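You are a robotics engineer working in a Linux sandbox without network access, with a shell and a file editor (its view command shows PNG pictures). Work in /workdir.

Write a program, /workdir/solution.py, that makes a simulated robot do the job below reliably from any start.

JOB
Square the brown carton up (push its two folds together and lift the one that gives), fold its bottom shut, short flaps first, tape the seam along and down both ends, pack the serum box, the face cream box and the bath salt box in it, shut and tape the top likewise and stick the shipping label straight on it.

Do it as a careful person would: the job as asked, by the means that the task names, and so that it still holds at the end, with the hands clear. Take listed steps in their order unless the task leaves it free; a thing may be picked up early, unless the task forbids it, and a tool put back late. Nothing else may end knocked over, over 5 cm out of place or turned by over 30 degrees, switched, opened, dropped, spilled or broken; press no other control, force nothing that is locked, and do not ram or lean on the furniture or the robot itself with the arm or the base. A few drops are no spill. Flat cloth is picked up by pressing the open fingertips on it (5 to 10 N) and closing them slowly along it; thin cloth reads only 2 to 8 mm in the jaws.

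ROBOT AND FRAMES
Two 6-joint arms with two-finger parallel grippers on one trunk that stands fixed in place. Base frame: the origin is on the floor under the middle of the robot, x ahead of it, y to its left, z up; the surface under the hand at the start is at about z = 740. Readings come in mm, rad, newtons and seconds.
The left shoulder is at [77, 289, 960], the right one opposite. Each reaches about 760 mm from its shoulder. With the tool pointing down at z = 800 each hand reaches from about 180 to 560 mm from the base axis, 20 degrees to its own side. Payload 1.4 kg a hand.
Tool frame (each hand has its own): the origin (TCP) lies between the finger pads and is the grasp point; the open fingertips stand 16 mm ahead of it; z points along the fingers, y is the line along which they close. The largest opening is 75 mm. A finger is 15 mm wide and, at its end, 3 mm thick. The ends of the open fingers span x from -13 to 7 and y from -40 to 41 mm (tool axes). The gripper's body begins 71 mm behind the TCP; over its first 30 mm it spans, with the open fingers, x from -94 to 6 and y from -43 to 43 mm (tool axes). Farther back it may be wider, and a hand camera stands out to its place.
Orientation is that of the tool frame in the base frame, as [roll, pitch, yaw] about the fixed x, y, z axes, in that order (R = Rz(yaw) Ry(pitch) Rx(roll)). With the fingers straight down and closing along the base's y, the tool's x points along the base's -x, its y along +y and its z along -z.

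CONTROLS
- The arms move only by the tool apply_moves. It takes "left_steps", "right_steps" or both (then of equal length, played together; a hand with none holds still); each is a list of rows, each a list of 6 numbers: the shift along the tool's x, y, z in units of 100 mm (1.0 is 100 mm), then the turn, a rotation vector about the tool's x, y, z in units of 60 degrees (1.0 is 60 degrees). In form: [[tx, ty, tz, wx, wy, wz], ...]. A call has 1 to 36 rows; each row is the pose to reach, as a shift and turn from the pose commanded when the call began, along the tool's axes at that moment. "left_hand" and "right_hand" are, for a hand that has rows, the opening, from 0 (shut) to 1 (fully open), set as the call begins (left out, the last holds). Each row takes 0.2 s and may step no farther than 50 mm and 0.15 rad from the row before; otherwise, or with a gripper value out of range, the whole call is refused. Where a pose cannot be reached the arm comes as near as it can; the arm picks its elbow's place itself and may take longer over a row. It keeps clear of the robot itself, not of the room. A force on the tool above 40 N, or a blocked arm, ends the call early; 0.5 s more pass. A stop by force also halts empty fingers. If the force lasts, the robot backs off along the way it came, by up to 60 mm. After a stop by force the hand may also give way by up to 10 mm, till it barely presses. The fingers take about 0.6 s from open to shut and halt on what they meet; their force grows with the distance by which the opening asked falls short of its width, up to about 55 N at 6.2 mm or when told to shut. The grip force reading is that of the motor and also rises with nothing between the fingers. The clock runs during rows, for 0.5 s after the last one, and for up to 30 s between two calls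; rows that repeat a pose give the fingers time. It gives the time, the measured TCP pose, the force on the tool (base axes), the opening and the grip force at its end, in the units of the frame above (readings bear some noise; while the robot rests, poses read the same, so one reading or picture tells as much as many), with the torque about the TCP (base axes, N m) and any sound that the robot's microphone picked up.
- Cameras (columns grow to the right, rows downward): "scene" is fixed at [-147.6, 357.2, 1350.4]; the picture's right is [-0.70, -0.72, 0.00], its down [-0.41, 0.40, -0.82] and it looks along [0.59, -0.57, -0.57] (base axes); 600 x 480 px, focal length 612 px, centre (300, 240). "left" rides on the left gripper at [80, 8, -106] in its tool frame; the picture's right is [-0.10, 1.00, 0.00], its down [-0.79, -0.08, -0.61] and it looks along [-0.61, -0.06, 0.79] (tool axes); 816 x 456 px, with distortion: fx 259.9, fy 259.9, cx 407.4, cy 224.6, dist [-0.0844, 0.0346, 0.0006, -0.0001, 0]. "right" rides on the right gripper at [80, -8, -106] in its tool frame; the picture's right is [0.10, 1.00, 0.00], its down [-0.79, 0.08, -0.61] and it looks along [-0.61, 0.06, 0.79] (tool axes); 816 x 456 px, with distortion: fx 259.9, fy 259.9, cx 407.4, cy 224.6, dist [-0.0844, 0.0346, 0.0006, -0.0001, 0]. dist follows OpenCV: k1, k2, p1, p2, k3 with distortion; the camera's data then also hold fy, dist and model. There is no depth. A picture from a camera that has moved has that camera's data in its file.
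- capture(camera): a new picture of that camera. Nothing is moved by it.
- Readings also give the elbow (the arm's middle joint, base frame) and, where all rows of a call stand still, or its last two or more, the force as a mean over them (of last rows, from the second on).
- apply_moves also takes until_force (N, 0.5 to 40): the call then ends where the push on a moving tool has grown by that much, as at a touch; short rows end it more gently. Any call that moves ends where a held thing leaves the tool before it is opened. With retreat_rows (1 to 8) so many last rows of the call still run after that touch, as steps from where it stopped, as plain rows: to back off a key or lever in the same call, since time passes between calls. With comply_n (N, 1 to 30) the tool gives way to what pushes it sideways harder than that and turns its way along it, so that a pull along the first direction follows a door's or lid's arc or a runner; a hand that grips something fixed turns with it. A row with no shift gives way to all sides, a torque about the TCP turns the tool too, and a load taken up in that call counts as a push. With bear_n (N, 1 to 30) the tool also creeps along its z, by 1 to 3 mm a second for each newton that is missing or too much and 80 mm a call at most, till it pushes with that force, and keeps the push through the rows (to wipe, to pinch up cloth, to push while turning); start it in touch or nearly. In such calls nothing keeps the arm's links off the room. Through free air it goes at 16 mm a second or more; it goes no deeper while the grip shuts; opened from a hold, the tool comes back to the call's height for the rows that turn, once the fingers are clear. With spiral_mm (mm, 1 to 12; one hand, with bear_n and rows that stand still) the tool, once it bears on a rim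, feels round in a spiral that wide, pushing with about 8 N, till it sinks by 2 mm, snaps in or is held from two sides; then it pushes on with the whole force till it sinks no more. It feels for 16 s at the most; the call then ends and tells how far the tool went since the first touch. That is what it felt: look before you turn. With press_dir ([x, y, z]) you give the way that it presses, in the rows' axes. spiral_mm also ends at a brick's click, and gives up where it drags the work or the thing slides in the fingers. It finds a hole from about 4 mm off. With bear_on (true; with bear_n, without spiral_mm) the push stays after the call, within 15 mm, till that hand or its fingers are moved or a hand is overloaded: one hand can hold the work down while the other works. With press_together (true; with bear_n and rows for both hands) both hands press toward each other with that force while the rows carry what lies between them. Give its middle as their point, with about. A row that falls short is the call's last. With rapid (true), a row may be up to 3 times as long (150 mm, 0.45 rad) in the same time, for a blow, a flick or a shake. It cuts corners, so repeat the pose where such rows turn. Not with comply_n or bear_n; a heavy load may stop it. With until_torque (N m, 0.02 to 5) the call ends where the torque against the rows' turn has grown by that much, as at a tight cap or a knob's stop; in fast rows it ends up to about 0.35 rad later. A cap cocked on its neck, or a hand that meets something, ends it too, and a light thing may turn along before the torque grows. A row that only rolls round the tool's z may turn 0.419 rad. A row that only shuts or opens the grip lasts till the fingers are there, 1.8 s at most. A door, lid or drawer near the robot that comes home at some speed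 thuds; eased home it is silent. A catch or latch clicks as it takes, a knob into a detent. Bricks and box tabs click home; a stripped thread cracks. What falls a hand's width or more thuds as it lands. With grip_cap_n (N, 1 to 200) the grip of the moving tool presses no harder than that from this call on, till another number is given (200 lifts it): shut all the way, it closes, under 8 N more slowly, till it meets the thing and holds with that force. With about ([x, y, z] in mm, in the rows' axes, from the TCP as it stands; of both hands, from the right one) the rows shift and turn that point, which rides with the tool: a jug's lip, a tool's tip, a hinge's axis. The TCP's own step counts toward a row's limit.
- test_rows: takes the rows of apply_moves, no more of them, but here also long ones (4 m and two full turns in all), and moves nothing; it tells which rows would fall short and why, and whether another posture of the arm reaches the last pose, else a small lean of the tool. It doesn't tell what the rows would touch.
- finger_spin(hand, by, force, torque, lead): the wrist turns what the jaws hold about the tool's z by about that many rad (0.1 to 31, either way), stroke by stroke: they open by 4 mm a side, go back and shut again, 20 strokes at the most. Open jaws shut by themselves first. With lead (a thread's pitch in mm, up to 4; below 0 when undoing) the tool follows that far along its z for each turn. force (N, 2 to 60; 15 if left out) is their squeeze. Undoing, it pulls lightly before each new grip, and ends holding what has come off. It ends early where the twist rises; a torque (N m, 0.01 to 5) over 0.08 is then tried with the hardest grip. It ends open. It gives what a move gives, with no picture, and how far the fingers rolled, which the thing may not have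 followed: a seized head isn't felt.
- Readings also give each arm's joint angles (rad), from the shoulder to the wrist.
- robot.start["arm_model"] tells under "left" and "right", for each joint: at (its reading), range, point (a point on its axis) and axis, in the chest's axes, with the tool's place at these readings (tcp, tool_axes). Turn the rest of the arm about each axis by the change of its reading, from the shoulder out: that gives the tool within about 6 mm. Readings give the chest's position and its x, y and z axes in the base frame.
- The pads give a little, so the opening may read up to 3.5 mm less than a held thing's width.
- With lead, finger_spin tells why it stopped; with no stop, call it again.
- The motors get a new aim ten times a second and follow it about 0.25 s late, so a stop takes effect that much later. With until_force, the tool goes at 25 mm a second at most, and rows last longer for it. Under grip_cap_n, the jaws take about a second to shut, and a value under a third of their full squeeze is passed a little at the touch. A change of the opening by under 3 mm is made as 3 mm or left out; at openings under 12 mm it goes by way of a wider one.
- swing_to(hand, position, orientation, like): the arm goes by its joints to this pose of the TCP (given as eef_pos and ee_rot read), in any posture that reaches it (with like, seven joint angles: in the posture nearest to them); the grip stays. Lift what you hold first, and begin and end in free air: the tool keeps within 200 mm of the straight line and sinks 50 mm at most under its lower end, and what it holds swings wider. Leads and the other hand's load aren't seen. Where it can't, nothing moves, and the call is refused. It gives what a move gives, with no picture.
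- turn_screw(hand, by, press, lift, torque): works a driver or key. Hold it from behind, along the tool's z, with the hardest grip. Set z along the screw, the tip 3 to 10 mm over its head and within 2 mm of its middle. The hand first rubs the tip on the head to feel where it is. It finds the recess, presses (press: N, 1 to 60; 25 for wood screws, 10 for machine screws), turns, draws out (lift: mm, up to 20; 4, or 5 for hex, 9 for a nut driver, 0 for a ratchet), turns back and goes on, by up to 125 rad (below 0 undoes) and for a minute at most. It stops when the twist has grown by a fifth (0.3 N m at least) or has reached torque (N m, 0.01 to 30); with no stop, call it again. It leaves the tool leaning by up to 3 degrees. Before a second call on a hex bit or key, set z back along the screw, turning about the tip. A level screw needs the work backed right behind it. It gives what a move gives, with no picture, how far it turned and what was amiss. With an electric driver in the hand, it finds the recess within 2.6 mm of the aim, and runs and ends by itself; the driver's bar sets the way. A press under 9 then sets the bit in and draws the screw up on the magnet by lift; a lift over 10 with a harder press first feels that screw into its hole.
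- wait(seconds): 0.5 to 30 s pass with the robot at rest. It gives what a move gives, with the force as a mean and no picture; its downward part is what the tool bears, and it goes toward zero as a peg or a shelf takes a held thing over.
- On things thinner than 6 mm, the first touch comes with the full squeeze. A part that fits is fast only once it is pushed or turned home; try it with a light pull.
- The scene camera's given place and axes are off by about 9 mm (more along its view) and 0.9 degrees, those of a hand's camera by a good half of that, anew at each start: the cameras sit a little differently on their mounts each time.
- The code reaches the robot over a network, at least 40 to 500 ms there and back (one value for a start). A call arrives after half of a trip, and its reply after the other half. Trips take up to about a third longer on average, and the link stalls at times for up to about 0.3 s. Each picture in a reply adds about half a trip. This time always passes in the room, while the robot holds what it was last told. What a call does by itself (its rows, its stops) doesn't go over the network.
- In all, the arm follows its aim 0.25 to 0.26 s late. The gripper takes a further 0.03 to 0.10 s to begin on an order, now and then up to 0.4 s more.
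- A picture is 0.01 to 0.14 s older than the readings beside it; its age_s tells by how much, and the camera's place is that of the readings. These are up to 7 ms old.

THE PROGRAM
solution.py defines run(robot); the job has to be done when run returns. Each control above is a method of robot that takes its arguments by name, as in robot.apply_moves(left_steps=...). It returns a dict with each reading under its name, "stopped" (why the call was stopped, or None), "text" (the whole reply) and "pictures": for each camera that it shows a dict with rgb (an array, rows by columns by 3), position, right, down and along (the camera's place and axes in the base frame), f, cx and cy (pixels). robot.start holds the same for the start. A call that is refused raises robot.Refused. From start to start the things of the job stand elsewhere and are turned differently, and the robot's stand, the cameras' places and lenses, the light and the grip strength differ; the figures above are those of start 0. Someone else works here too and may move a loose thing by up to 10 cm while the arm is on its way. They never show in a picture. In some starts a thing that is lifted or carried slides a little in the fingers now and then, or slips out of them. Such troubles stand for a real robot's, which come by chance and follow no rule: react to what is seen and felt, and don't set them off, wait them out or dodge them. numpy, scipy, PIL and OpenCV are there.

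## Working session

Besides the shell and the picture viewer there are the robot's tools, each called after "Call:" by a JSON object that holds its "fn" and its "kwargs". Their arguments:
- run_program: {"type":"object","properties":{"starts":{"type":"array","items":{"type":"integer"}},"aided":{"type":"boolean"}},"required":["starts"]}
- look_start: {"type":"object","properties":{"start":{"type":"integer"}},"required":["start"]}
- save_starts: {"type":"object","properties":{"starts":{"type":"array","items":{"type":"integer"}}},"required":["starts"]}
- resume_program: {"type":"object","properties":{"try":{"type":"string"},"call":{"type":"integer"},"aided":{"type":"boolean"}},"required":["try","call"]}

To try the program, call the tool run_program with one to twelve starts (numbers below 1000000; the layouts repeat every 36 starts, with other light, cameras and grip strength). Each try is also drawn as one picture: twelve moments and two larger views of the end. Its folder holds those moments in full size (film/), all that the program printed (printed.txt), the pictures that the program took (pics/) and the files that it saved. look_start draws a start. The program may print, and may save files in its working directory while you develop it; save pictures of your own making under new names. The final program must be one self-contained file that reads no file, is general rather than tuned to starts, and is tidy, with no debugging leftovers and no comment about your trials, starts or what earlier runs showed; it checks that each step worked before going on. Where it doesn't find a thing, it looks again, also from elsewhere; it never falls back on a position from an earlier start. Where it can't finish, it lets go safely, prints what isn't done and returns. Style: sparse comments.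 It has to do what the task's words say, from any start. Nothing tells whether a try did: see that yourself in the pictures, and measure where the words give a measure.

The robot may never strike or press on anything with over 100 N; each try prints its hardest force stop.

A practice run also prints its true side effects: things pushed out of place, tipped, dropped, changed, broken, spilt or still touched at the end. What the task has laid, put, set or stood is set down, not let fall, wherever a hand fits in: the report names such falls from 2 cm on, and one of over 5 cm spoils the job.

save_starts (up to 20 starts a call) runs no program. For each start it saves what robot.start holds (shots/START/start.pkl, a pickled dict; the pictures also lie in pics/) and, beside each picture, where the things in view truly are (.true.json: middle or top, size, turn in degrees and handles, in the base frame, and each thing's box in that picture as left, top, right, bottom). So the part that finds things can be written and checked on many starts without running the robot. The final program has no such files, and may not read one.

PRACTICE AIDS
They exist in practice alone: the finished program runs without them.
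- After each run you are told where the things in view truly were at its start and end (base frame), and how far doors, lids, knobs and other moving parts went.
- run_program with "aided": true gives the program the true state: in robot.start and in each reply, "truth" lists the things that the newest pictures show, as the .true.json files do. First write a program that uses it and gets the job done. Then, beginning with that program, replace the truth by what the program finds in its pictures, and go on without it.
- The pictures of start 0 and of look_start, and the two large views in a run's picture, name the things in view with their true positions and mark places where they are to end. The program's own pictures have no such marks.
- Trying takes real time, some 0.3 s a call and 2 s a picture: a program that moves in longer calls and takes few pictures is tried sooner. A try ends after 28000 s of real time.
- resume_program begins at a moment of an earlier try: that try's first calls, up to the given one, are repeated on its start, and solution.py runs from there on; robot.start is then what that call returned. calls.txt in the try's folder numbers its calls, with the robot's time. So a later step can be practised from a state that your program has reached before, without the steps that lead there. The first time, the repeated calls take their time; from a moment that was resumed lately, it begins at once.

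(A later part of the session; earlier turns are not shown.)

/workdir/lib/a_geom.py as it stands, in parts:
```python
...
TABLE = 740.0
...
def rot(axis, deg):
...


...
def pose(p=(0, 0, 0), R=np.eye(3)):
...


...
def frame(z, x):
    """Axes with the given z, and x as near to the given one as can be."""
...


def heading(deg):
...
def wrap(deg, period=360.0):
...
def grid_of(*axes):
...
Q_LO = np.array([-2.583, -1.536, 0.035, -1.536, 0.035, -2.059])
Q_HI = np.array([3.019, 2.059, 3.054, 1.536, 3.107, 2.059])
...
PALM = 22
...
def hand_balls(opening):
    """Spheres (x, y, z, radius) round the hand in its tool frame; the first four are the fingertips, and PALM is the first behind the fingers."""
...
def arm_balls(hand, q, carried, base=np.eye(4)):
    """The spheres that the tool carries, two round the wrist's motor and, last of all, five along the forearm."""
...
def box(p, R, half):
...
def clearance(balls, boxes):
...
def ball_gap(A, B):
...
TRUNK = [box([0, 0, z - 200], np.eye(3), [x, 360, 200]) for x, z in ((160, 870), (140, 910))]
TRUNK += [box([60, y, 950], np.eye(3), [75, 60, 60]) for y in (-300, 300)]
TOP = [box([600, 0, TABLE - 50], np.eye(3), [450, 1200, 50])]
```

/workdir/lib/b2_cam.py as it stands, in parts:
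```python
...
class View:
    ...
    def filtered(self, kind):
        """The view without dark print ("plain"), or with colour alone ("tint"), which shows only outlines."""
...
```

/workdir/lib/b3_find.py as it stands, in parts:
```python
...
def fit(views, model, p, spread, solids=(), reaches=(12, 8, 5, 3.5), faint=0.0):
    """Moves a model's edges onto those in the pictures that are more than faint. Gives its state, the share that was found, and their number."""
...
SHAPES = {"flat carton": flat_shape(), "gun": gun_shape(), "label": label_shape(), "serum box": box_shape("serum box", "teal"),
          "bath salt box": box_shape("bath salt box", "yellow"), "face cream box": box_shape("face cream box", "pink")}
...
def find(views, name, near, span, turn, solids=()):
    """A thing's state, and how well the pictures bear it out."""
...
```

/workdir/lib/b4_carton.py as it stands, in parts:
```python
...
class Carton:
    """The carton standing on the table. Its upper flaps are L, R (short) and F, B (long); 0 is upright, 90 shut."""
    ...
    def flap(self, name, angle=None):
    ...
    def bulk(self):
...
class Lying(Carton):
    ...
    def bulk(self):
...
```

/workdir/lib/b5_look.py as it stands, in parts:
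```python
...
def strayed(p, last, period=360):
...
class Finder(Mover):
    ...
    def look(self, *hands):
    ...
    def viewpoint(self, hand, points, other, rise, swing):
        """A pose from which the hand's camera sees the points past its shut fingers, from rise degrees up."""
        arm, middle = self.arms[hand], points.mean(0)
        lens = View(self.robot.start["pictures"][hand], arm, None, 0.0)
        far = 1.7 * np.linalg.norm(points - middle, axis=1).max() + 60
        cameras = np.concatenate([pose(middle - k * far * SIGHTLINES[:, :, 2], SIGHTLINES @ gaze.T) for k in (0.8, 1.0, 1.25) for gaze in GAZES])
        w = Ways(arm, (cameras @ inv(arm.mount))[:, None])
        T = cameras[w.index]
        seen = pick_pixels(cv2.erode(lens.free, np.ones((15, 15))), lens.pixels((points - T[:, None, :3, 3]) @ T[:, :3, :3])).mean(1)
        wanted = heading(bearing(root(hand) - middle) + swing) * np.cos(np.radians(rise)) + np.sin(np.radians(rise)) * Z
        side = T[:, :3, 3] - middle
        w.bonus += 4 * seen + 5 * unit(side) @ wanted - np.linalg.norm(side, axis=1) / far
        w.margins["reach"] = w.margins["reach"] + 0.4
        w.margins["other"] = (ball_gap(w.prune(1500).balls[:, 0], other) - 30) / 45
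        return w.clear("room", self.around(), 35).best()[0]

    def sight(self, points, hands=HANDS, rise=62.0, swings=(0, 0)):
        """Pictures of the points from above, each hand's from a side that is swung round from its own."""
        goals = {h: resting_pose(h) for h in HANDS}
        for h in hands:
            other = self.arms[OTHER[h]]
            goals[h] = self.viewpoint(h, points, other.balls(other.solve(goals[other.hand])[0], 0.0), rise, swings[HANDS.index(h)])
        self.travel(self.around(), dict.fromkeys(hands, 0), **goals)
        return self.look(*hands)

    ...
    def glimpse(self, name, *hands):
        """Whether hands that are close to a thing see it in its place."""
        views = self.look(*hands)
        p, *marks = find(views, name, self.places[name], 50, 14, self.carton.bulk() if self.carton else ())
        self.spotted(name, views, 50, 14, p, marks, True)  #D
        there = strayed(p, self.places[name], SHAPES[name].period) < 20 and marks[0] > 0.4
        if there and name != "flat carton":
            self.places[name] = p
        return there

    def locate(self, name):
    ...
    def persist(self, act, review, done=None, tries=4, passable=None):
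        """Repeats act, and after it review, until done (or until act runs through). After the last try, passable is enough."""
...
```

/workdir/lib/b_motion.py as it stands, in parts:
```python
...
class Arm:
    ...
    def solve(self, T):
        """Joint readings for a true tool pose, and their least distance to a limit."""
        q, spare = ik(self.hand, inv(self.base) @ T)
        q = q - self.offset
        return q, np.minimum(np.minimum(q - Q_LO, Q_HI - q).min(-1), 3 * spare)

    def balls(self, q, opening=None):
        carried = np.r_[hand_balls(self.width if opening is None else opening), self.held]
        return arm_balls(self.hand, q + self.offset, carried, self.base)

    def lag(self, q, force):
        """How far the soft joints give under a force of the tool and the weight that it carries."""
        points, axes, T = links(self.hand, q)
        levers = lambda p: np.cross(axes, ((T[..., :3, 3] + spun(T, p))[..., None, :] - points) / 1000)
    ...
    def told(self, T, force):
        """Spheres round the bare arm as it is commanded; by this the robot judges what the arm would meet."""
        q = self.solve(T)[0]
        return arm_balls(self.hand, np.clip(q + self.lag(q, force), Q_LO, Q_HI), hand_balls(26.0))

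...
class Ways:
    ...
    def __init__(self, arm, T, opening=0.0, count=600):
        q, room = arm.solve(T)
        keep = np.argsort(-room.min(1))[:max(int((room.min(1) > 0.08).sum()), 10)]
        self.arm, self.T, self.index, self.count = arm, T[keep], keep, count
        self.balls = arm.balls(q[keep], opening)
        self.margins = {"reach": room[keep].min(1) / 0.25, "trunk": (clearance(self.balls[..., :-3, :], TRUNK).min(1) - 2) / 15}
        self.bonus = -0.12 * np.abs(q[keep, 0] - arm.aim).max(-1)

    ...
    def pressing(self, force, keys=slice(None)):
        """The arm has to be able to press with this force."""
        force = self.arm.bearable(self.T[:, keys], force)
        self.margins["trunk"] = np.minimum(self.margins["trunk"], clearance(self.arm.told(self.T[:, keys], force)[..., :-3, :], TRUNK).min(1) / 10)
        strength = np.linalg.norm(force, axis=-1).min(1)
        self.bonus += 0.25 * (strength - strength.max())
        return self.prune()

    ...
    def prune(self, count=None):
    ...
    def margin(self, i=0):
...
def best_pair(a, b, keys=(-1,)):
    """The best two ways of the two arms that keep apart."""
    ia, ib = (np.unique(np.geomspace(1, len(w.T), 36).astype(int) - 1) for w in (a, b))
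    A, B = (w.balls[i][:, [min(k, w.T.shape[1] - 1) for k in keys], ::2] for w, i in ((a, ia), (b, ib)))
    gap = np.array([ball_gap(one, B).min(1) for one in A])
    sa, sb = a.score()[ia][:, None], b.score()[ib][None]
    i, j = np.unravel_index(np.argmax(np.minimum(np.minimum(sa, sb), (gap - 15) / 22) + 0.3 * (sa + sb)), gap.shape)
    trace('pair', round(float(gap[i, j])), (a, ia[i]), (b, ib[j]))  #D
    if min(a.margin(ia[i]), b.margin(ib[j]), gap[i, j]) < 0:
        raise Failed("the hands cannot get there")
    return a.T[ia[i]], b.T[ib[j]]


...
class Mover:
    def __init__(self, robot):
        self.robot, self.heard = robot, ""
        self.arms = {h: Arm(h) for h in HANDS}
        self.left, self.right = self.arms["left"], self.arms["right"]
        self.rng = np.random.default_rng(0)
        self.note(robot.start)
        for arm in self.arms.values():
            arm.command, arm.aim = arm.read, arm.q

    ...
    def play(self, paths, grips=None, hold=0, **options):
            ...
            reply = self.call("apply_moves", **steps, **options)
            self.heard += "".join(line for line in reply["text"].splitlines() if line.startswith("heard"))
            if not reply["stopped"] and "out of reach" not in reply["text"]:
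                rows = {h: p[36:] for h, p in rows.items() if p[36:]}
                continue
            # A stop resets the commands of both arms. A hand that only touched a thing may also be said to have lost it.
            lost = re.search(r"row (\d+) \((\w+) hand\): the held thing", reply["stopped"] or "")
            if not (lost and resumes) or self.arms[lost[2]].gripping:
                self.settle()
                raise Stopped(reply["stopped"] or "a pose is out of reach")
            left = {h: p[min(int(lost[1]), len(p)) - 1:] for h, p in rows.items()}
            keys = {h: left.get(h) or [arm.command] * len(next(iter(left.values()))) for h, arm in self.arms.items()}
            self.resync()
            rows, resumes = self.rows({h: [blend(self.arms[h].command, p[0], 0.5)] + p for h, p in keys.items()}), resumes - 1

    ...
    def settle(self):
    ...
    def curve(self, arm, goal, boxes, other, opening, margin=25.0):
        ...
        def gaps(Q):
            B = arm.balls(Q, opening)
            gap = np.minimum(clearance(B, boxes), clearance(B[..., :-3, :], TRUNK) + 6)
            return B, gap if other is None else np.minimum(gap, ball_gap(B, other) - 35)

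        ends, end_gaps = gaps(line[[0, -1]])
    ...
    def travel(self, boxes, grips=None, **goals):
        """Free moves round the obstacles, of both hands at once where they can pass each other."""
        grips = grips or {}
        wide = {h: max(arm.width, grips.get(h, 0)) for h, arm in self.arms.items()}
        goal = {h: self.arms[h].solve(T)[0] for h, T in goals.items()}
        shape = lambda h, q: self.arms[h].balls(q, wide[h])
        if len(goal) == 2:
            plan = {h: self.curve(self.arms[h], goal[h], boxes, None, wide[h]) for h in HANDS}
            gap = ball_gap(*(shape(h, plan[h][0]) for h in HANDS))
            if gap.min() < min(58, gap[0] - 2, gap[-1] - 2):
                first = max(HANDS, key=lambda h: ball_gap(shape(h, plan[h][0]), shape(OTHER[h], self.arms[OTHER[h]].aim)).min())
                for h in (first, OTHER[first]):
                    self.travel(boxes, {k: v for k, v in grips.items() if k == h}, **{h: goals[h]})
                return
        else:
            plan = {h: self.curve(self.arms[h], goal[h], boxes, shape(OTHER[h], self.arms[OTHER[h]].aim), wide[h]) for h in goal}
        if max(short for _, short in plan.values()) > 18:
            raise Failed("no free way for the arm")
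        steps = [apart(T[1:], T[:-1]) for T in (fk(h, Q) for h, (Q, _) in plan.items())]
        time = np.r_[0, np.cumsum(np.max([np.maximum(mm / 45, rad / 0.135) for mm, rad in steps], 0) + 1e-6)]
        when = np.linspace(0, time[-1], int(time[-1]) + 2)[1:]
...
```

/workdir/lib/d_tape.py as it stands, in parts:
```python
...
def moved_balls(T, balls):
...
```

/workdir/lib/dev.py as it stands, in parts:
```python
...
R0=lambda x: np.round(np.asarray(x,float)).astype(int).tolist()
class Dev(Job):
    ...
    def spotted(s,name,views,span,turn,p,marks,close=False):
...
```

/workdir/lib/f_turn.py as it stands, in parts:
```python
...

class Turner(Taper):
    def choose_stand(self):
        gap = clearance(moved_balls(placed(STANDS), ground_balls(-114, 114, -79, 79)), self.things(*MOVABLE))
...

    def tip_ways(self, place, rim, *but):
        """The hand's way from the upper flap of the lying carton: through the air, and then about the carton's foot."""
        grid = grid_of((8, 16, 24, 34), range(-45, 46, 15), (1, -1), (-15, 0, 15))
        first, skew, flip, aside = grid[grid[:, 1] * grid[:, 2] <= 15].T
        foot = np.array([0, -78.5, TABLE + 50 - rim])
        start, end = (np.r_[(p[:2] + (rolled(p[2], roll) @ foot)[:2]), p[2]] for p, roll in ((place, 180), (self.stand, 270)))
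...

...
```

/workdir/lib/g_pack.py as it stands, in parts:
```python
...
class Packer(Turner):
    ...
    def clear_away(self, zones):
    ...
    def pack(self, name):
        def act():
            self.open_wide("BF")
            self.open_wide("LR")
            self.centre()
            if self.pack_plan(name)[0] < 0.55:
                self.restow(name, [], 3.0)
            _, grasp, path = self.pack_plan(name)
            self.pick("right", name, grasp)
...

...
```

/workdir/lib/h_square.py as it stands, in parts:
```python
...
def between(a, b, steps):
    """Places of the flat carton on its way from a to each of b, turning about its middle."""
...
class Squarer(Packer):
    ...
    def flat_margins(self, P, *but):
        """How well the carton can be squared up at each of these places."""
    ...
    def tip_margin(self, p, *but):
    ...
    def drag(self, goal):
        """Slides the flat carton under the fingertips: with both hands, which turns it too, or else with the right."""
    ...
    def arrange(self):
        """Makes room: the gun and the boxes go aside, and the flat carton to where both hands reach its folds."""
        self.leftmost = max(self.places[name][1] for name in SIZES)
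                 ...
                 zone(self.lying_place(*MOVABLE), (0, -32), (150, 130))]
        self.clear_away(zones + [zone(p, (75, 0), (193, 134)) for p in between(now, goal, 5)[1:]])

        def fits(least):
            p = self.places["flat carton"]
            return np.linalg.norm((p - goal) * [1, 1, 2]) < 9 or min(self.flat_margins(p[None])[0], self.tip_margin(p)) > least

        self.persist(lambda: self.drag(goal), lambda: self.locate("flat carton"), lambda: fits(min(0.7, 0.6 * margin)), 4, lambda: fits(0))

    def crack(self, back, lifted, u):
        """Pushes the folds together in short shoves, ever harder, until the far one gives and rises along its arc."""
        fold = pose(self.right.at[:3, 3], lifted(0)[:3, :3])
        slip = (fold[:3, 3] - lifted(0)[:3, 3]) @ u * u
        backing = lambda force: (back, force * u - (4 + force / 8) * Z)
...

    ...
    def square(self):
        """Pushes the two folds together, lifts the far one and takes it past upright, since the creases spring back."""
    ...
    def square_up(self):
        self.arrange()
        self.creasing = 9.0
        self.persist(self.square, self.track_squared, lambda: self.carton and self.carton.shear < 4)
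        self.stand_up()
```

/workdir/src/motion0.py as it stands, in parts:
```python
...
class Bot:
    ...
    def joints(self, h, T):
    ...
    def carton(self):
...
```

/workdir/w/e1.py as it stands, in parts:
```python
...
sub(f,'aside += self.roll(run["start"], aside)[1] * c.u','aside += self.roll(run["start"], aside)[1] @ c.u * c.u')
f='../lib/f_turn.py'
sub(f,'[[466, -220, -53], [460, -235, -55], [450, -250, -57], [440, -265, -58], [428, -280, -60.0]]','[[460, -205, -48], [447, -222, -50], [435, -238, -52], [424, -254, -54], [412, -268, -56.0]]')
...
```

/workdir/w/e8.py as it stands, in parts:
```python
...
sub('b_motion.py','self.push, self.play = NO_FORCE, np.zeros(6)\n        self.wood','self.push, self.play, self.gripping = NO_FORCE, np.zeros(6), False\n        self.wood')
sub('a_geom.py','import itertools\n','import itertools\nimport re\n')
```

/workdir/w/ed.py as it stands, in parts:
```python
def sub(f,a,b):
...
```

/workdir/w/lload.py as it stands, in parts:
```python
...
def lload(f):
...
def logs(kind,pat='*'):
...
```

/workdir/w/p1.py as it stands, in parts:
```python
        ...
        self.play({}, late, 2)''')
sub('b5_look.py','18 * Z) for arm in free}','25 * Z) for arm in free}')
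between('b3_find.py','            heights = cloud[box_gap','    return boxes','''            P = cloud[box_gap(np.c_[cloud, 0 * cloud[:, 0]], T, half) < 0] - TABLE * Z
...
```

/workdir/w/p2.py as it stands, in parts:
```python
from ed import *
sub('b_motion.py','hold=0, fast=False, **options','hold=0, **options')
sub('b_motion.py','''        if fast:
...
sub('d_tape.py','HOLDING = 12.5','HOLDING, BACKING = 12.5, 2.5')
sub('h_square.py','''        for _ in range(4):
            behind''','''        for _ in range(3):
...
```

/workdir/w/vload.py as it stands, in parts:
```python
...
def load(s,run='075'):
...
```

View /workdir/w/a.png

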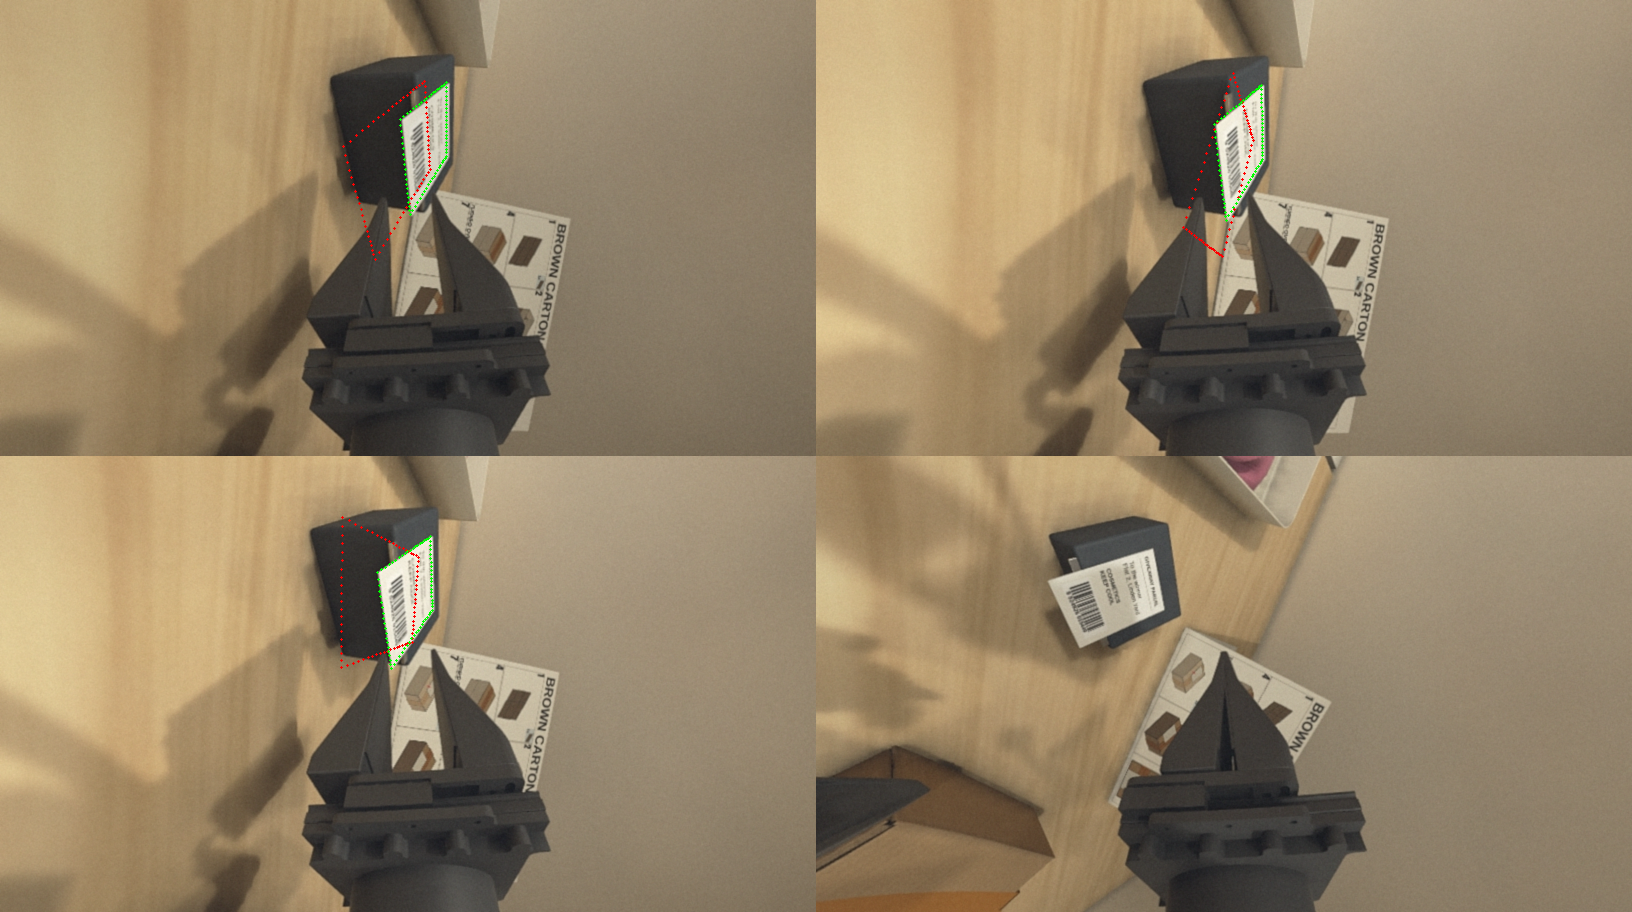

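```bash
cd /workdir/w; grep -h "pair" ../runs/092*/log.txt | awk '{print $2}' | sort -n | tr '\n' ' '; echo; cat > t_lab.py <<'E'
from lload import *
rng=np.random.default_rng(0); S=SHAPES['label']
for f in logs('spot','0[89]*'):
    D=pickle.load(open(f,'rb'))
    if D['name']!='label' or D['span']!=50 or D['true'] is None: continue
    D=lload(f); V=[v.filtered('plain') for v in D['views']]; last=D['places']['label']; t=D['true'].copy(); t[2]=wrap(t[2],180)
    p,s,n=fit(V,S.model,last,S.spread,(),(10,7,5,3.5))
    o=[]
    for k in range(8):
        q=last+np.r_[(25+10*k)*heading(rng.uniform(0,360))[:2],rng.uniform(-10,10)]
        p2,s2,n2=fit(V,S.model,q,S.spread,(),(10,7,5,3.5)); o.append((round(float(s2),2),int(strayed(p2,q)),int(strayed(p2,t))))
    print(D['tag'],'last-true',R0(last-t),'fit-true',R0(p-t),round(s,2),n,o)
E
python t_lab.py; sed -n 1,148p ../lib/b3_find.py
```

```text
51 52 56 57 59 60 63 64 64 65 66 66 66 67 69 70 71 72 86 87 87 88 88 88 88 88 89 89 91 92 93 96 103 104 105 107 108 108 108 108 108 109 109 111 111 118 118 123 123 129 132 153 153 153 156 163 164 166 181 182 193 216 219 219 
089_6@439 last-true [1, 1, 1] fit-true [0, 1, 1] 0.71 20 [(0.61, 41, 18), (0.62, 24, 41), (0.41, 24, 80), (0.37, 10, 54), (0.58, 11, 89), (0.7, 26, 83), (0.69, 28, 91), (0.42, 22, 116)]
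092_0@474 last-true [0, 0, 0] fit-true [-1, 1, 0] 0.77 19 [(0.48, 21, 12), (0.58, 17, 31), (0.36, 8, 61), (0.46, 15, 72), (0.39, 22, 82), (0.38, 16, 105), (0.4, 11, 82), (0.38, 31, 113)]
092_5@441 last-true [0, 1, 1] fit-true [0, 3, 0] 0.67 19 [(0.5, 27, 27), (0.4, 22, 18), (0.39, 24, 80), (0.51, 14, 48), (0.42, 7, 71), (0.63, 7, 84), (0.42, 14, 91), (0.56, 14, 90)]
092_9@427 last-true [0, 0, 0] fit-true [1, 0, 0] 0.76 19 [(0.66, 28, 6), (0.51, 14, 38), (0.54, 12, 55), (0.45, 10, 70), (0.37, 13, 79), (0.4, 6, 95), (0.59, 17, 78), (0.46, 30, 123)]
092_9@444 last-true [4, 3, 0] fit-true [1, 0, 0] 0.78 19 [(0.54, 15, 23), (0.38, 15, 48), (0.42, 3, 54), (0.38, 30, 89), (0.37, 13, 77), (0.51, 10, 71), (0.49, 8, 86), (0.43, 16, 110)]
092_9@461 last-true [2, 3, 0] fit-true [0, 0, 0] 0.8 19 [(0.66, 10, 21), (0.34, 23, 60), (0.42, 16, 43), (0.47, 9, 69), (0.41, 18, 93), (0.46, 19, 107), (0.36, 11, 88), (0.32, 8, 116)]
092_11@369 last-true [0, 1, 0] fit-true [8, 1, -4] 0.63 14 [(0.67, 40, 14), (0.64, 24, 27), (0.5, 8, 44), (0.38, 10, 64), (0.68, 4, 69), (0.48, 20, 95), (0.37, 14, 106), (0.36, 9, 117)]
092_17@492 last-true [1, 0, 0] fit-true [-3, 3, 0] 0.97 20 [(0.38, 20, 57), (0.4, 34, 64), (0.35, 6, 63), (0.63, 35, 74), (0.6, 24, 84), (0.2, 24, 96), (0.97, 15, 84), (0.38, 32, 91)]
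092_32@551 last-true [-1, 0, 0] fit-true [2, 2, 0] 0.77 19 [(0.55, 14, 29), (0.34, 11, 48), (0.36, 21, 43), (0.47, 19, 59), (0.56, 28, 87), (0.44, 11, 83), (0.56, 7, 81), (0.61, 13, 94)]
from b2_cam import *


# ---------------------------------------------------------------- finding things

TINTS = dict(teal=(-0.72, 0.2), pink=(0.16, 0.33), yellow=(-0.04, -0.47), white=(-0.15, 0.22), red=(0.69, 0.2))


def placed(p, z=TABLE):
    p = np.asarray(p, float)
    return pose(p[..., :3] * [1, 1, 0] + z * Z, rot(Z, p[..., 2]))


def loop(points):
    return np.stack([points, np.roll(points, 1, 0)], 1)


def rectangle(x0, x1, y0, y1, z):
    return loop(np.array([[x0, y0, z], [x1, y0, z], [x1, y1, z], [x0, y1, z]], float))


def circle(x, y, z, radius):
    return loop([x, y, z] + radius / 0.987 * heading(np.arange(0, 360, 22.5)))


def block(x0, x1, y0, y1, z0, z1):
    """The edges and the solid of a cuboid."""
    top, foot = rectangle(x0, x1, y0, y1, z1), rectangle(x0, x1, y0, y1, z0)
    low, high = np.array([x0, y0, z0]), np.array([x1, y1, z1])
    return np.r_[top, np.stack([top[:, 0], foot[:, 0]], 1), foot], box((low + high) / 2, np.eye(3), (high - low) / 2 - 0.5)


def patch(tint, weight, xs, ys, z):
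    return [(tint, weight / len(xs) / len(ys), x, y, z) for x in xs for y in ys]


def carried(T, edges, solids):
    return put(T, edges), [(T @ S, half) for S, half in solids]


class Shape:
    """A rigid thing on the table: its edges, its solids and its coloured patches. Its state is (x, y, yaw)."""

    spread = np.array([30.0, 30, 20])

    def __init__(self, edges, solids=(), patches=(), period=360, look=None):
        self.edges, self.solids, self.patches, self.period, self.look = np.array(edges, float), solids, patches, period, look

    def model(self, p):
        return carried(placed(p), self.edges, self.solids)


def pieces(edges, counts=None):
    """Edges cut into pieces: their middles, their half vectors, and how many each edge gave."""
    way = edges[:, 1] - edges[:, 0]
    counts = np.ceil(np.linalg.norm(way, axis=1) / 22).astype(int) if counts is None else counts
    edge = np.repeat(np.arange(len(edges)), counts)
    at = (np.arange(len(edge)) - (np.cumsum(counts) - counts)[edge] + 0.5) / counts[edge]
    return edges[edge, 0] + at[:, None] * way[edge], (way / counts[:, None] / 2)[edge], counts


def fit(views, model, p, spread, solids=(), reaches=(12, 8, 5, 3.5), faint=0.0):
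    """Moves a model's edges onto those in the pictures that are more than faint. Gives its state, the share that was found, and their number."""
    start = p = np.array(p, float)
    counts = pieces(model(p)[0])[2]
    for reach in reaches:
        edges, own = model(p)
        P, D, _ = pieces(edges, counts)
        moved = np.array([pieces(model(p + 0.01 * e)[0], counts)[0] for e in np.diag(spread)])
        rows = []
        for v in views:
            seen = v.shows(P, solids, own)
            if seen.any():
                at, normal, worth = v.edges_near(P[seen], D[seen], reach)
                mm = np.linalg.norm(P[seen] - v.eye, axis=1) / v.K[0, 0]
                miss = dot(v.project(P[seen]) - at, normal) * mm
                slope = (dot(v.project(moved[:, seen]) - at, normal) * mm - miss) / 0.01
                rows.append(np.c_[miss, np.maximum(worth - faint, 0), np.hypot(0.7 * mm, 1.0), slope.T])
        if not rows:
            return start, 0.0, 0
        rows = np.concatenate(rows)
        (miss, worth, noise), J, step = rows[:, :3].T, rows[:, 3:], np.zeros(len(p))
        for _ in range(5):
            weight = worth / noise ** 2 / (1 + ((miss + J @ step) / (0.3 * reach)) ** 2) ** 2
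            step = -np.linalg.solve(J.T * weight @ J + np.eye(len(p)), J.T @ (weight * miss) + (p - start) / spread)
        p = p + step * spread
    found = np.minimum(worth / 0.4, 1) * np.exp(-0.5 * ((miss + J @ step) / noise) ** 2)
    return p, found.mean(), len(found)


def top_view(views, xs, ys, z, tints=()):
    """Means over the views, on a level plane: each tint's likelihood, and the edges as (cos, sin) of twice their angle."""
    total, count = 0.0, 0.0
    for v in views:
        colour, valid = v.from_above(xs, ys, z)
        gx, gy = np.gradient(colour, axis=(0, 1))
        strength = np.sqrt(dot(gx, gx) + dot(gy, gy))
        layers = [k / (strength + 1e-3) / (strength + 0.04) for k in (dot(gx, gx) - dot(gy, gy), 2 * dot(gx, gy))]
        for tint in tints:
            off = np.maximum(colour[..., 2] + 0.8, 0) / 2 if tint == "dark" else np.linalg.norm(colour[..., :2] - np.float32(TINTS[tint]), axis=-1)
            layers.append(np.exp(-0.5 * (off / 0.13) ** 2))
        total, count = total + np.array(layers) * valid, count + valid
    return [cv2.GaussianBlur(k.astype(np.float32), (0, 0), 1.5) for k in total / (count + 0.3)]


def search(views, shape, p, span, turn, best=3):
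    """The likeliest states of a shape within span mm (in x and y) and turn degrees of p."""
    edges, solids = shape.model(p)
    P, D, _ = pieces(put(inv(placed(p)), edges))
    level = np.abs(unit(D)[:, 2]) < 0.1
    if isinstance(shape, Shape):
        level &= P[:, 2] > P[:, 2].max() - 12
    else:
        level &= np.any([v.shows(put(placed(p), P), solids) for v in views], 0)
    P, normal = P[level], np.arctan2(D[level, 0], -D[level, 1])
    tints = sorted({t[0] for t in shape.patches})
    spots = np.r_[P, np.reshape([t[2:] for t in shape.patches], (-1, 3))]
    heights = spots[:, 2].max() - 10 * np.round((spots[:, 2].max() - spots[:, 2]) / 10 - 0.25)
    res, size = 2.5, np.linalg.norm(spots[:, :2], axis=1).max(initial=0)
    border, (nx, ny) = int(size / res) + 2, (np.broadcast_to(span, 2) / res).astype(int)
    xs, ys = (p[i] + res * np.arange(-n - border, n + border + 1) for i, n in enumerate((nx, ny)))
    maps = {z: top_view(views, xs, ys, TABLE + z, tints) for z in set(heights)}
    turn = min(turn, shape.period / 2)
    yaws = p[2] + np.linspace(-turn, turn, 2 * int(np.radians(turn) * size / 7) + 3)
    score = np.zeros((len(yaws), 2 * nx + 1, 2 * ny + 1), np.float16)
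    for k, yaw in enumerate(yaws):
        cells = np.round(spots @ rot(Z, yaw).T / res).astype(int) + border
        terms = [[(0, np.cos(a) / len(P)), (1, np.sin(a) / len(P))] for a in 2 * (normal + np.radians(yaw))]
        terms += [[(2 + tints.index(t[0]), t[1])] for t in shape.patches]
        score[k] = sum(np.float32(weight) * maps[z][layer][i:i + 2 * nx + 1, j:j + 2 * ny + 1]
                       for (i, j, _), z, term in zip(cells, heights, terms) for layer, weight in term)
    found = []
    for _ in range(best):
        k, i, j = np.unravel_index(score.argmax(), score.shape)
        found.append((np.r_[xs[i + border], ys[j + border], yaws[k], p[3:]], float(score[k, i, j])))
        score[np.abs(wrap(yaws - yaws[k], shape.period)) < 12, max(i - 5, 0):i + 6, max(j - 5, 0):j + 7] = -1
    return found


SIZES = {"serum box": np.array([110.0, 38, 38]), "bath salt box": np.array([85.0, 50, 32]), "face cream box": np.array([56.0, 56, 41])}


def box_shape(name, tint):
    a, b, h = SIZES[name] * [0.5, 0.5, 1]
    edges, solid = block(-a, a, -b, b, 0, h)
    patches = patch(tint, 1, np.linspace(6 - a, a - 6, 6), np.linspace(6 - b, b - 6, 4), h)
    patches += patch(tint, -0.5, [-a - 22, a + 22], [-b, 0, b], h) + patch(tint, -0.5, [-a, 0, a], [-b - 22, b + 22], h)
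    return Shape(edges, [solid], patches, 90 if a == b else 180, "tint")
```

```bash
cd /workdir/w; python - <<'E'
from ed import *
sub('b_motion.py','np.minimum(q - Q_LO, Q_HI - q).min(-1), 3 * spare)','np.minimum(q - Q_LO, Q_HI - q).min(-1), 1.5 * spare)')
sub('b_motion.py','''    def balls(self, q, opening=None):
        carried = np.r_[hand_balls(self.width if opening is None else opening), self.held]
        return arm_balls(self.hand, q + self.offset, carried, self.base)
''','''    def balls(self, q, opening=None):
        return arm_balls(self.hand, q + self.offset, np.r_[hand_balls(self.width if opening is None else opening), self.held], self.base)

    def reckoned(self, q, opening):
        """The spheres without the calibration; by these the robot judges whether the arm would meet itself."""
        return arm_balls(self.hand, q, np.r_[hand_balls(opening), self.held])
''')
sub('b_motion.py','''        """Spheres round the bare arm as it is commanded; by this the robot judges what the arm would meet."""''','''        """The reckoned spheres round the bare arm when it is commanded to press."""''')
sub('b_motion.py','''        self.arm, self.T, self.index, self.count = arm, T[keep], keep, count
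''','''        self.arm, self.T, self.index, self.count, self.opening = arm, T[keep], keep, count, opening
''')
sub('b_motion.py','''"trunk": (clearance(self.balls[..., :-3, :], TRUNK).min(1) - 2) / 15}''','''"trunk": trunk_gap(arm.reckoned(q[keep], opening)).min(1) / 12}''')
sub('b_motion.py','''clearance(self.arm.told(self.T[:, keys], force)[..., :-3, :], TRUNK).min(1) / 10)''','''trunk_gap(self.arm.told(self.T[:, keys], force)).min(1) / 10)''')
sub('b_motion.py','''    A, B = (w.balls[i][:, [min(k, w.T.shape[1] - 1) for k in keys], ::2] for w, i in ((a, ia), (b, ib)))
''','''    joints = lambda w, i: w.arm.solve(w.T[i][:, [min(k, w.T.shape[1] - 1) for k in keys]])[0]
    A, B = (w.arm.reckoned(joints(w, i), w.opening)[:, :, ::2] for w, i in ((a, ia), (b, ib)))
''')
sub('b_motion.py','(gap - 15) / 22) + 0.3','(gap - 28) / 22) + 0.3')
sub('b_motion.py','b.margin(ib[j]), gap[i, j]) < 0:','b.margin(ib[j]), gap[i, j] - 15) < 0:')
sub('b_motion.py','''            B = arm.balls(Q, opening)
            gap = np.minimum(clearance(B, boxes), clearance(B[..., :-3, :], TRUNK) + 6)
            return B, gap if other is None else np.minimum(gap, ball_gap(B, other) - 35)
''','''            B, own = arm.balls(Q, opening), arm.reckoned(Q, opening)
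            gap = np.minimum(clearance(B, boxes), trunk_gap(own) + 10)
            return B, gap if other is None else np.minimum(gap, ball_gap(own, other) - self.apart)
''')
sub('b_motion.py','shape = lambda h, q: self.arms[h].balls(q, wide[h])','shape = lambda h, q: self.arms[h].reckoned(q, wide[h])')
sub('b_motion.py','min(58, gap[0] - 2, gap[-1] - 2)','min(self.apart + 23, gap[0] - 2, gap[-1] - 2)')
sub('b_motion.py','''        self.robot, self.heard = robot, ""
''','''        self.robot, self.heard, self.apart = robot, "", 35.0
''')
sub('b_motion.py','''                self.settle()
                raise''','''                self.apart += 12 * ("other arm" in reply["text"])
                self.settle()
                raise''')
sub('a_geom.py','''TOP = [box([600, 0, TABLE - 50], np.eye(3), [450, 1200, 50])]
''','''TOP = [box([600, 0, TABLE - 50], np.eye(3), [450, 1200, 50])]


def trunk_gap(balls):
    return clearance(balls[..., :-3, :], TRUNK) - 5
''')
sub('b5_look.py','''        w.margins["other"] = (ball_gap(w.prune(1500).balls[:, 0], other) - 30) / 45''','''        w.margins["other"] = (ball_gap(arm.reckoned(arm.solve(w.prune(1500).T[:, 0])[0], 0.0), other) - self.apart) / 45''')
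sub('b5_look.py','other.balls(other.solve(goals[other.hand])[0], 0.0)','other.reckoned(other.solve(goals[other.hand])[0], 0.0)')
sub('b5_look.py','''        views = self.look(*hands)
        p, *marks = find(views, name, self.places[name], 50, 14, self.carton.bulk() if self.carton else ())
        self.spotted(name, views, 50, 14, p, marks, True)  #D
        there = strayed(p, self.places[name], SHAPES[name].period) < 20 and marks[0] > 0.4
        if there and name != "flat carton":
            self.places[name] = p
        return there
''','''        views, shape, last = self.look(*hands), SHAPES[name], self.places[name]
        if name == "label":
            p, *marks = fit([v.filtered(shape.look) for v in views], shape.model, last, shape.spread, (), (10, 7, 5, 3.5))
            self.spotted(name, views, 50, 14, p, marks + [1], True)  #D
            return strayed(p, last) < 9 and marks[0] > 0.58
        p, *marks = find(views, name, last, 50, 14, self.carton.bulk() if self.carton else ())
        self.spotted(name, views, 50, 14, p, marks, True)  #D
        there = strayed(p, last, shape.period) < 20 and marks[0] > 0.4
        if there and name != "flat carton":
            self.places[name] = p
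        return there
''')
sub('f_turn.py','''        grid = grid_of((8, 16, 24, 34), range(-45, 46, 15), (1, -1), (-15, 0, 15))
        first, skew, flip, aside = grid[grid[:, 1] * grid[:, 2] <= 15].T
''','''        first, skew, flip, aside = TIPPING.T
''')
sub('f_turn.py','''class Turner(Taper):
''','''def tipping_grasps():
    """The grasps of the upper flap (first lean, skew, flip, aside) with which only the fingers touch the carton."""
    grid, c = grid_of((8, 16, 24, 34, 46), (-45, -30, -21, -12, 0, 12, 21, 30), (1, -1), (-18, 0, 18)), Carton(np.zeros(3), 0.0)
    R = rot(Y, grid[:, 1]) @ frame(-Z, -grid[:, 2:3] * X)
    balls = moved_balls(pose([0, 76.75, 58] + grid[:, 3:] * X, R), hand_balls(3))
    return grid[np.minimum(clearance(balls, [c.flap(k) for k in "LR"]), clearance(balls[:, PALM:], [c.flap("B")])) > 10]


TIPPING = tipping_grasps()


class Turner(Taper):
''')
between('h_square.py','''        self.clear_away(zones''','''    def crack(''','''        self.clear_away(zones + [zone(p, (75, 0), (193, 134)) for p in between(now, goal, 5)[1:]])
        return goal, margin

    def draw_in(self, goal, margin):
        def fits(least):
            p = self.places["flat carton"]
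            near = np.linalg.norm((p - goal) * [1, 1, 2]) < 9
            return min(self.flat_margins(p[None])[0], self.tip_margin(p)) > (min(least, 0.15) if near else least)

        self.persist(lambda: self.drag(goal), lambda: self.locate("flat carton"), lambda: fits(min(0.7, 0.6 * margin)), 4, lambda: fits(0))

''')
sub('h_square.py','''"""Makes room: the gun and the boxes go aside, and the flat carton to where both hands reach its folds."""''','''"""Takes the gun and the boxes out of the way. Gives a place for the flat carton where both hands reach its folds, and its margin."""''')
sub('h_square.py','''        self.arrange()
        self.creasing = 9.0
        self.persist(self.square, self.track_squared,''','''        def act():
            if self.carton is None:
                self.draw_in(*plan)
            self.square()

        plan, self.creasing = self.arrange(), 9.0
        self.persist(act, self.track_squared,''')
E
cat ed.py; sed -n '/def arrange/,/def crack/p' ../lib/h_square.py; grep -n "apart" ../lib/b_motion.py | head -30; cat ../lib/g_pack.py
```

```text
def sub(f,a,b):
    f='/workdir/lib/'+f; s=open(f).read(); assert s.count(a)==1,(f,a,s.count(a)); open(f,'w').write(s.replace(a,b))
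def between(f,a,b,new):
    f='/workdir/lib/'+f; s=open(f).read(); i=s.index(a); j=s.index(b,i) if b else len(s); open(f,'w').write(s[:i]+new+s[j:])
    def arrange(self):
        """Takes the gun and the boxes out of the way. Gives a place for the flat carton where both hands reach its folds, and its margin."""
        self.leftmost = max(self.places[name][1] for name in SIZES)
        self.gun_home = self.places["gun"]
        self.move_gun(self.parking())
        self.choose_stand()
        (goal, margin), now = self.flat_place(), self.places["flat carton"]
        zone = lambda p, middle, half: (placed(p) @ pose([*middle, 0]), np.array([*half, 60.0]))
        zones = [zone(goal, (-160, 0), (88, 95)), zone(goal, (50, 0), (225, 140)), zone(self.stand, (0, 0), (150, 115)),
                 zone(self.lying_place(*MOVABLE), (0, -32), (150, 130))]
        self.clear_away(zones + [zone(p, (75, 0), (193, 134)) for p in between(now, goal, 5)[1:]])
        return goal, margin

    def draw_in(self, goal, margin):
        def fits(least):
            p = self.places["flat carton"]
            near = np.linalg.norm((p - goal) * [1, 1, 2]) < 9
            return min(self.flat_margins(p[None])[0], self.tip_margin(p)) > (min(least, 0.15) if near else least)

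        self.persist(lambda: self.drag(goal), lambda: self.locate("flat carton"), lambda: fits(min(0.7, 0.6 * margin)), 4, lambda: fits(0))

    def crack(self, back, lifted, u):
77:        turn = apart(fk(self.hand, q), fk(self.hand, q + self.lag(q, force)))[1]
154:    """The best two ways of the two arms that keep apart."""
191:        self.robot, self.heard, self.apart = robot, "", 35.0
235:                self.apart += 12 * ("other arm" in reply["text"])
247:        parts = np.max([[np.max(apart(*leg) / limit) for leg in p] for p in legs.values()], 0).astype(int) + 1
280:            n = max([rows] + [int(np.ceil(np.max(apart(a[0], b[0]) / np.array([mm, rad])))) for a, b in moving.values()])
294:            return B, gap if other is None else np.minimum(gap, ball_gap(own, other) - self.apart)
305:            mm, rad = apart(T[..., 1:, :, :], T[..., :-1, :, :])
333:            if gap.min() < min(self.apart + 23, gap[0] - 2, gap[-1] - 2):
342:        steps = [apart(T[1:], T[:-1]) for T in (fk(h, Q) for h, (Q, _) in plan.items())]
from f_turn import *


# ---------------------------------------------------------------- the boxes

# Each box's turn and its way down as (height over the floor, across the carton, lean). The short flaps need both ends free.
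PACKED = {"bath salt box": (180, [(198, 8, 20), (143, 16, 24), (93, 28, 26), (22, 39, 26), (0, 41, 26)]),
          "face cream box": (180, [(198, -5, 12), (143, -12, 6), (93, -19, 2), (45, -24, 0), (20, -24, 0), (6, -14, 0), (-3, -13, 0)]),
          "serum box": (-90, [(198, -5, 0), (143, -5, 0), (93, -5, 0), (63, -5, 0), (41, -7, 0)])}
FLOOR = TABLE + 7


def box_grasps(size, tilts, leans=(0,), offsets=(0,)):
    """Tool poses round the box's middle, closing across its width."""
    turns = (0, 90, 180, 270) if size[0] == size[1] else (0, 180)
    grid = grid_of(turns, tilts, leans, offsets)
    turn, tilt, lean, offset = grid.T
    T = pose(np.outer(offset, X) + (size[2] / 2 - 3) * Z, rot(X, lean) @ rot(Y, tilt) @ frame(-Z, X))
    return pose(R=rot(Z, turn)) @ T, grid


def box_balls(size):
    r = min(size[1], size[2]) / 2
    return np.array([[x, y, 0, r * 1.15] for x in np.linspace(-1, 1, 3) * (size[0] / 2 - r) for y in (r - size[1] / 2, size[1] / 2 - r)])


def box_at(name, p):
    return placed(p, TABLE + SIZES[name][2] / 2)


def gape(name, spare=22):
    return min(SIZES[name][1] + spare, 75)


class Packer(Turner):
    def pick_ways(self, hand, name, places, G, boxes):
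        T = (box_at(name, places)[..., None, :, :] @ G).reshape(-1, 4, 4)
        w = Ways(self.arms[hand], np.stack([T @ pose([0, 0, -55]), T], 1), gape(name), len(T))
        return w.clear("room", boxes, 10)

    def packing(self, name, c):
        """Grasps of a box and, for each, the right hand's best way down into the carton."""
        size, (turn, way) = SIZES[name], PACKED[name]
        G, grid = box_grasps(size, (-5, 0, 5, 10, 15), offsets=(12, 22) if turn < 0 else (-10, -5, 0))
        keys = []
        for height, across, lean in way:
            R = rot(c.u, lean) @ rot(Z, c.yaw + turn)
            keys.append(pose(np.r_[c.point(0, across)[:2], FLOOR + height + np.abs(R[2]) @ size / 2], R))
        w = Ways(self.right, np.array(keys)[None] @ (pose(R=rot(Z, -grid[:, 0])) @ G)[:, None], gape(name, 9))
        w.bonus = -0.01 * np.abs(grid[w.index][:, [1, 3]]).sum(1)
        w.clear("carton", c.parts(), 10)
        return G[w.index], w

    def pack_plan(self, name):
        G, into = self.packing(name, self.carton)
        w = self.pick_ways("right", name, self.places[name], G, self.around(name))
        w.margins["into"] = 1.3 + 2 * (into.score()[w.index] - into.score().max())
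        w.prune()
        trace('pack', name, w, (into, w.index[0]))  #D
        return w.margin(), G[w.index[0]], into.T[w.index[0]]

    def restow(self, name, zones, urge):
        """Moves a box to a spot outside the zones; urge is how much it counts that the right hand can pack it from there."""
        size, now, boxes = SIZES[name], self.places[name], self.around(name)
        P = grid_of(np.arange(self.edge + 50, 560, 25), np.arange(-90, self.leftmost + 130, 25), range(0, 90 if size[0] == size[1] else 180, 30))
        balls = moved_balls(box_at(name, P), box_balls(size))
        gap = np.minimum(clearance(balls, boxes[1:]), clearance(balls, zones) + 18)
        P, gap = P[gap > min(18, gap.max() - 1)], gap[gap > min(18, gap.max() - 1)]
        upright = self.carton or Carton(self.stand, ON_BOTTOM, **dict.fromkeys("LRFB", -12))
        G, into = self.packing(name, upright)
        G = G[into.score() > into.score().max() - 0.02][:4]
        later = self.pick_ways("right", name, P, G, self.room(name, "flat carton") + upright.bulk()).by_group(len(P), len(G))
        worth = urge * (later > 0.7) * np.minimum(later, 1.2) + np.minimum(gap, 40) / 100 - np.linalg.norm((P - now)[:, :2], axis=1) / 1000
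        order = np.argsort(-worth)[:60]
        P, worth = np.r_[P[order], P[order] + 180 * Z], np.tile(worth[order], 2)
        G, grid = box_grasps(size, (0, 15, 30, 45), (-12, 0, 12), (0,) if size[0] < 80 else (-15, 0, 15))
        level = pose(G[:, :3, 3], rot(Z, grid[:, 0]) @ rot(X, -grid[:, 2]) @ rot(Z, -grid[:, 0]) @ G[:, :3, :3])
        plans = []
        for hand in HANDS:
            up = self.pick_ways(hand, name, now, G, boxes)
            up.bonus = -np.abs(grid[up.index]) @ [0, 0.004, 0.03, 0.005]
            up.prune(8)
            down = self.pick_ways(hand, name, P, level[up.index], boxes)
            i, j = np.divmod(down.index, len(up.index))
            down.margins["pick"], down.bonus = up.margin(j), up.bonus[j] + worth[i]
            i, j = divmod(down.prune().index[0], len(up.index))
            plans.append((down.score()[0] - 9 * (down.margin() < 0), down, G[up.index[j]], P[i]))
        _, down, grasp, spot = max(plans, key=lambda plan: plan[0])
        hand, (above, T) = down.arm.hand, down.best()
        trace('restow', name, hand, spot)  #D
        self.pick(hand, name, grasp)
        self.travel(self.around(), **{hand: shifted(T, 45 * Z)})
        self.let_go(hand, name, [above, shifted(T, 14 * Z), T], 22)
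        self.places[name] = spot

    def pick(self, hand, name, grasp):
        arm, size, at = self.arms[hand], SIZES[name], lambda: box_at(name, self.places[name]) @ grasp
        self.approach(name, lambda: self.reach(hand, at() @ pose([0, 0, -55]), gape(name)), [hand], 16)
        T, D = at(), inv(grasp)
        self.go(mm=20, **{hand: [T @ pose([0, 0, -40]), T]})
        width = self.grip(hand, 12, 6)
        self.show('grip')  #D
        if abs(width - size[1] + 1) > 6:
            raise Failed(f"the {name} is not in the hand")
        arm.hold(moved_balls(D, box_balls(size)), 1.0, D[:3, 3])
        arm.width, self.carried = size[1], (arm, name, T, self.places.pop(name))
        self.go(mm=25, **{hand: shifted(T, 50 * Z)})

    def let_go(self, hand, name, path, spare):
        arm = self.arms[hand]
        self.go(mm=16, **{hand: list(path[1:-1])})
        self.go(mm=8, hold=1, **{hand: (path[-1], -2 * Z)})
        self.show('down')  #D
        if arm.at[2, 3] > path[-1][2, 3] + 16:
            self.go(mm=22, **{hand: list(path[-2::-1])})
            raise Failed(f"the {name} does not go down")
        arm.release()
        self.carried = None
        self.ungrip(hand, gape(name, spare), 3, **{hand: path[-1]})
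        self.go(mm=22, **{hand: list(path[-2::-1])})

    def box_check(self, name):
        """After a mishap with a box: puts it back, or finds it if it has left the hand."""
        if self.carried:
            (arm, _, T, place), self.carried = self.carried, None
            if arm.opening > SIZES[name][1] - 8:
                self.go(**{arm.hand: shifted(arm.at, np.clip(self.carton.rim + 135 - arm.at[2, 3], 0, 200) * Z if self.over_carton(arm) else 0)})
                self.travel(self.around(), **{arm.hand: shifted(T, 45 * Z)})
                self.let_go(arm.hand, name, [T @ pose([0, 0, -55]), shifted(T, 14 * Z), T], 22)
                self.places[name] = place
                return
            arm.release()
            if self.over_carton(arm):
                return
            self.places[name] = np.r_[arm.at[:2, 3], place[2]]
        if name in self.places:
            self.locate(name)

    def over_carton(self, arm):
        c = self.carton
        return c and (np.abs((arm.at[:3, 3] - c.point(0, 0)) @ np.c_[c.u, c.v]) < [105, 70]).all()

    def clear_away(self, zones):
        blocks = lambda name: clearance(moved_balls(box_at(name, self.places[name]), box_balls(SIZES[name])), zones) < -4
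        for name in sorted(SIZES, key=lambda name: -self.places[name][1]):
            self.persist(lambda: self.restow(name, zones, 0.8), lambda: (self.carried or blocks(name)) and self.box_check(name),
                         lambda: not blocks(name))

    def pack(self, name):
        def act():
            self.open_wide("BF")
            self.open_wide("LR")
            self.centre()
            if self.pack_plan(name)[0] < 0.55:
                self.restow(name, [], 3.0)
            _, grasp, path = self.pack_plan(name)
            self.pick("right", name, grasp)
            self.travel(self.around(), right=path[0])
            self.let_go("right", name, path, 9)

        def review():
            self.box_check(name)
            self.track()

        self.persist(act, review, lambda: name not in self.places, 5)
```

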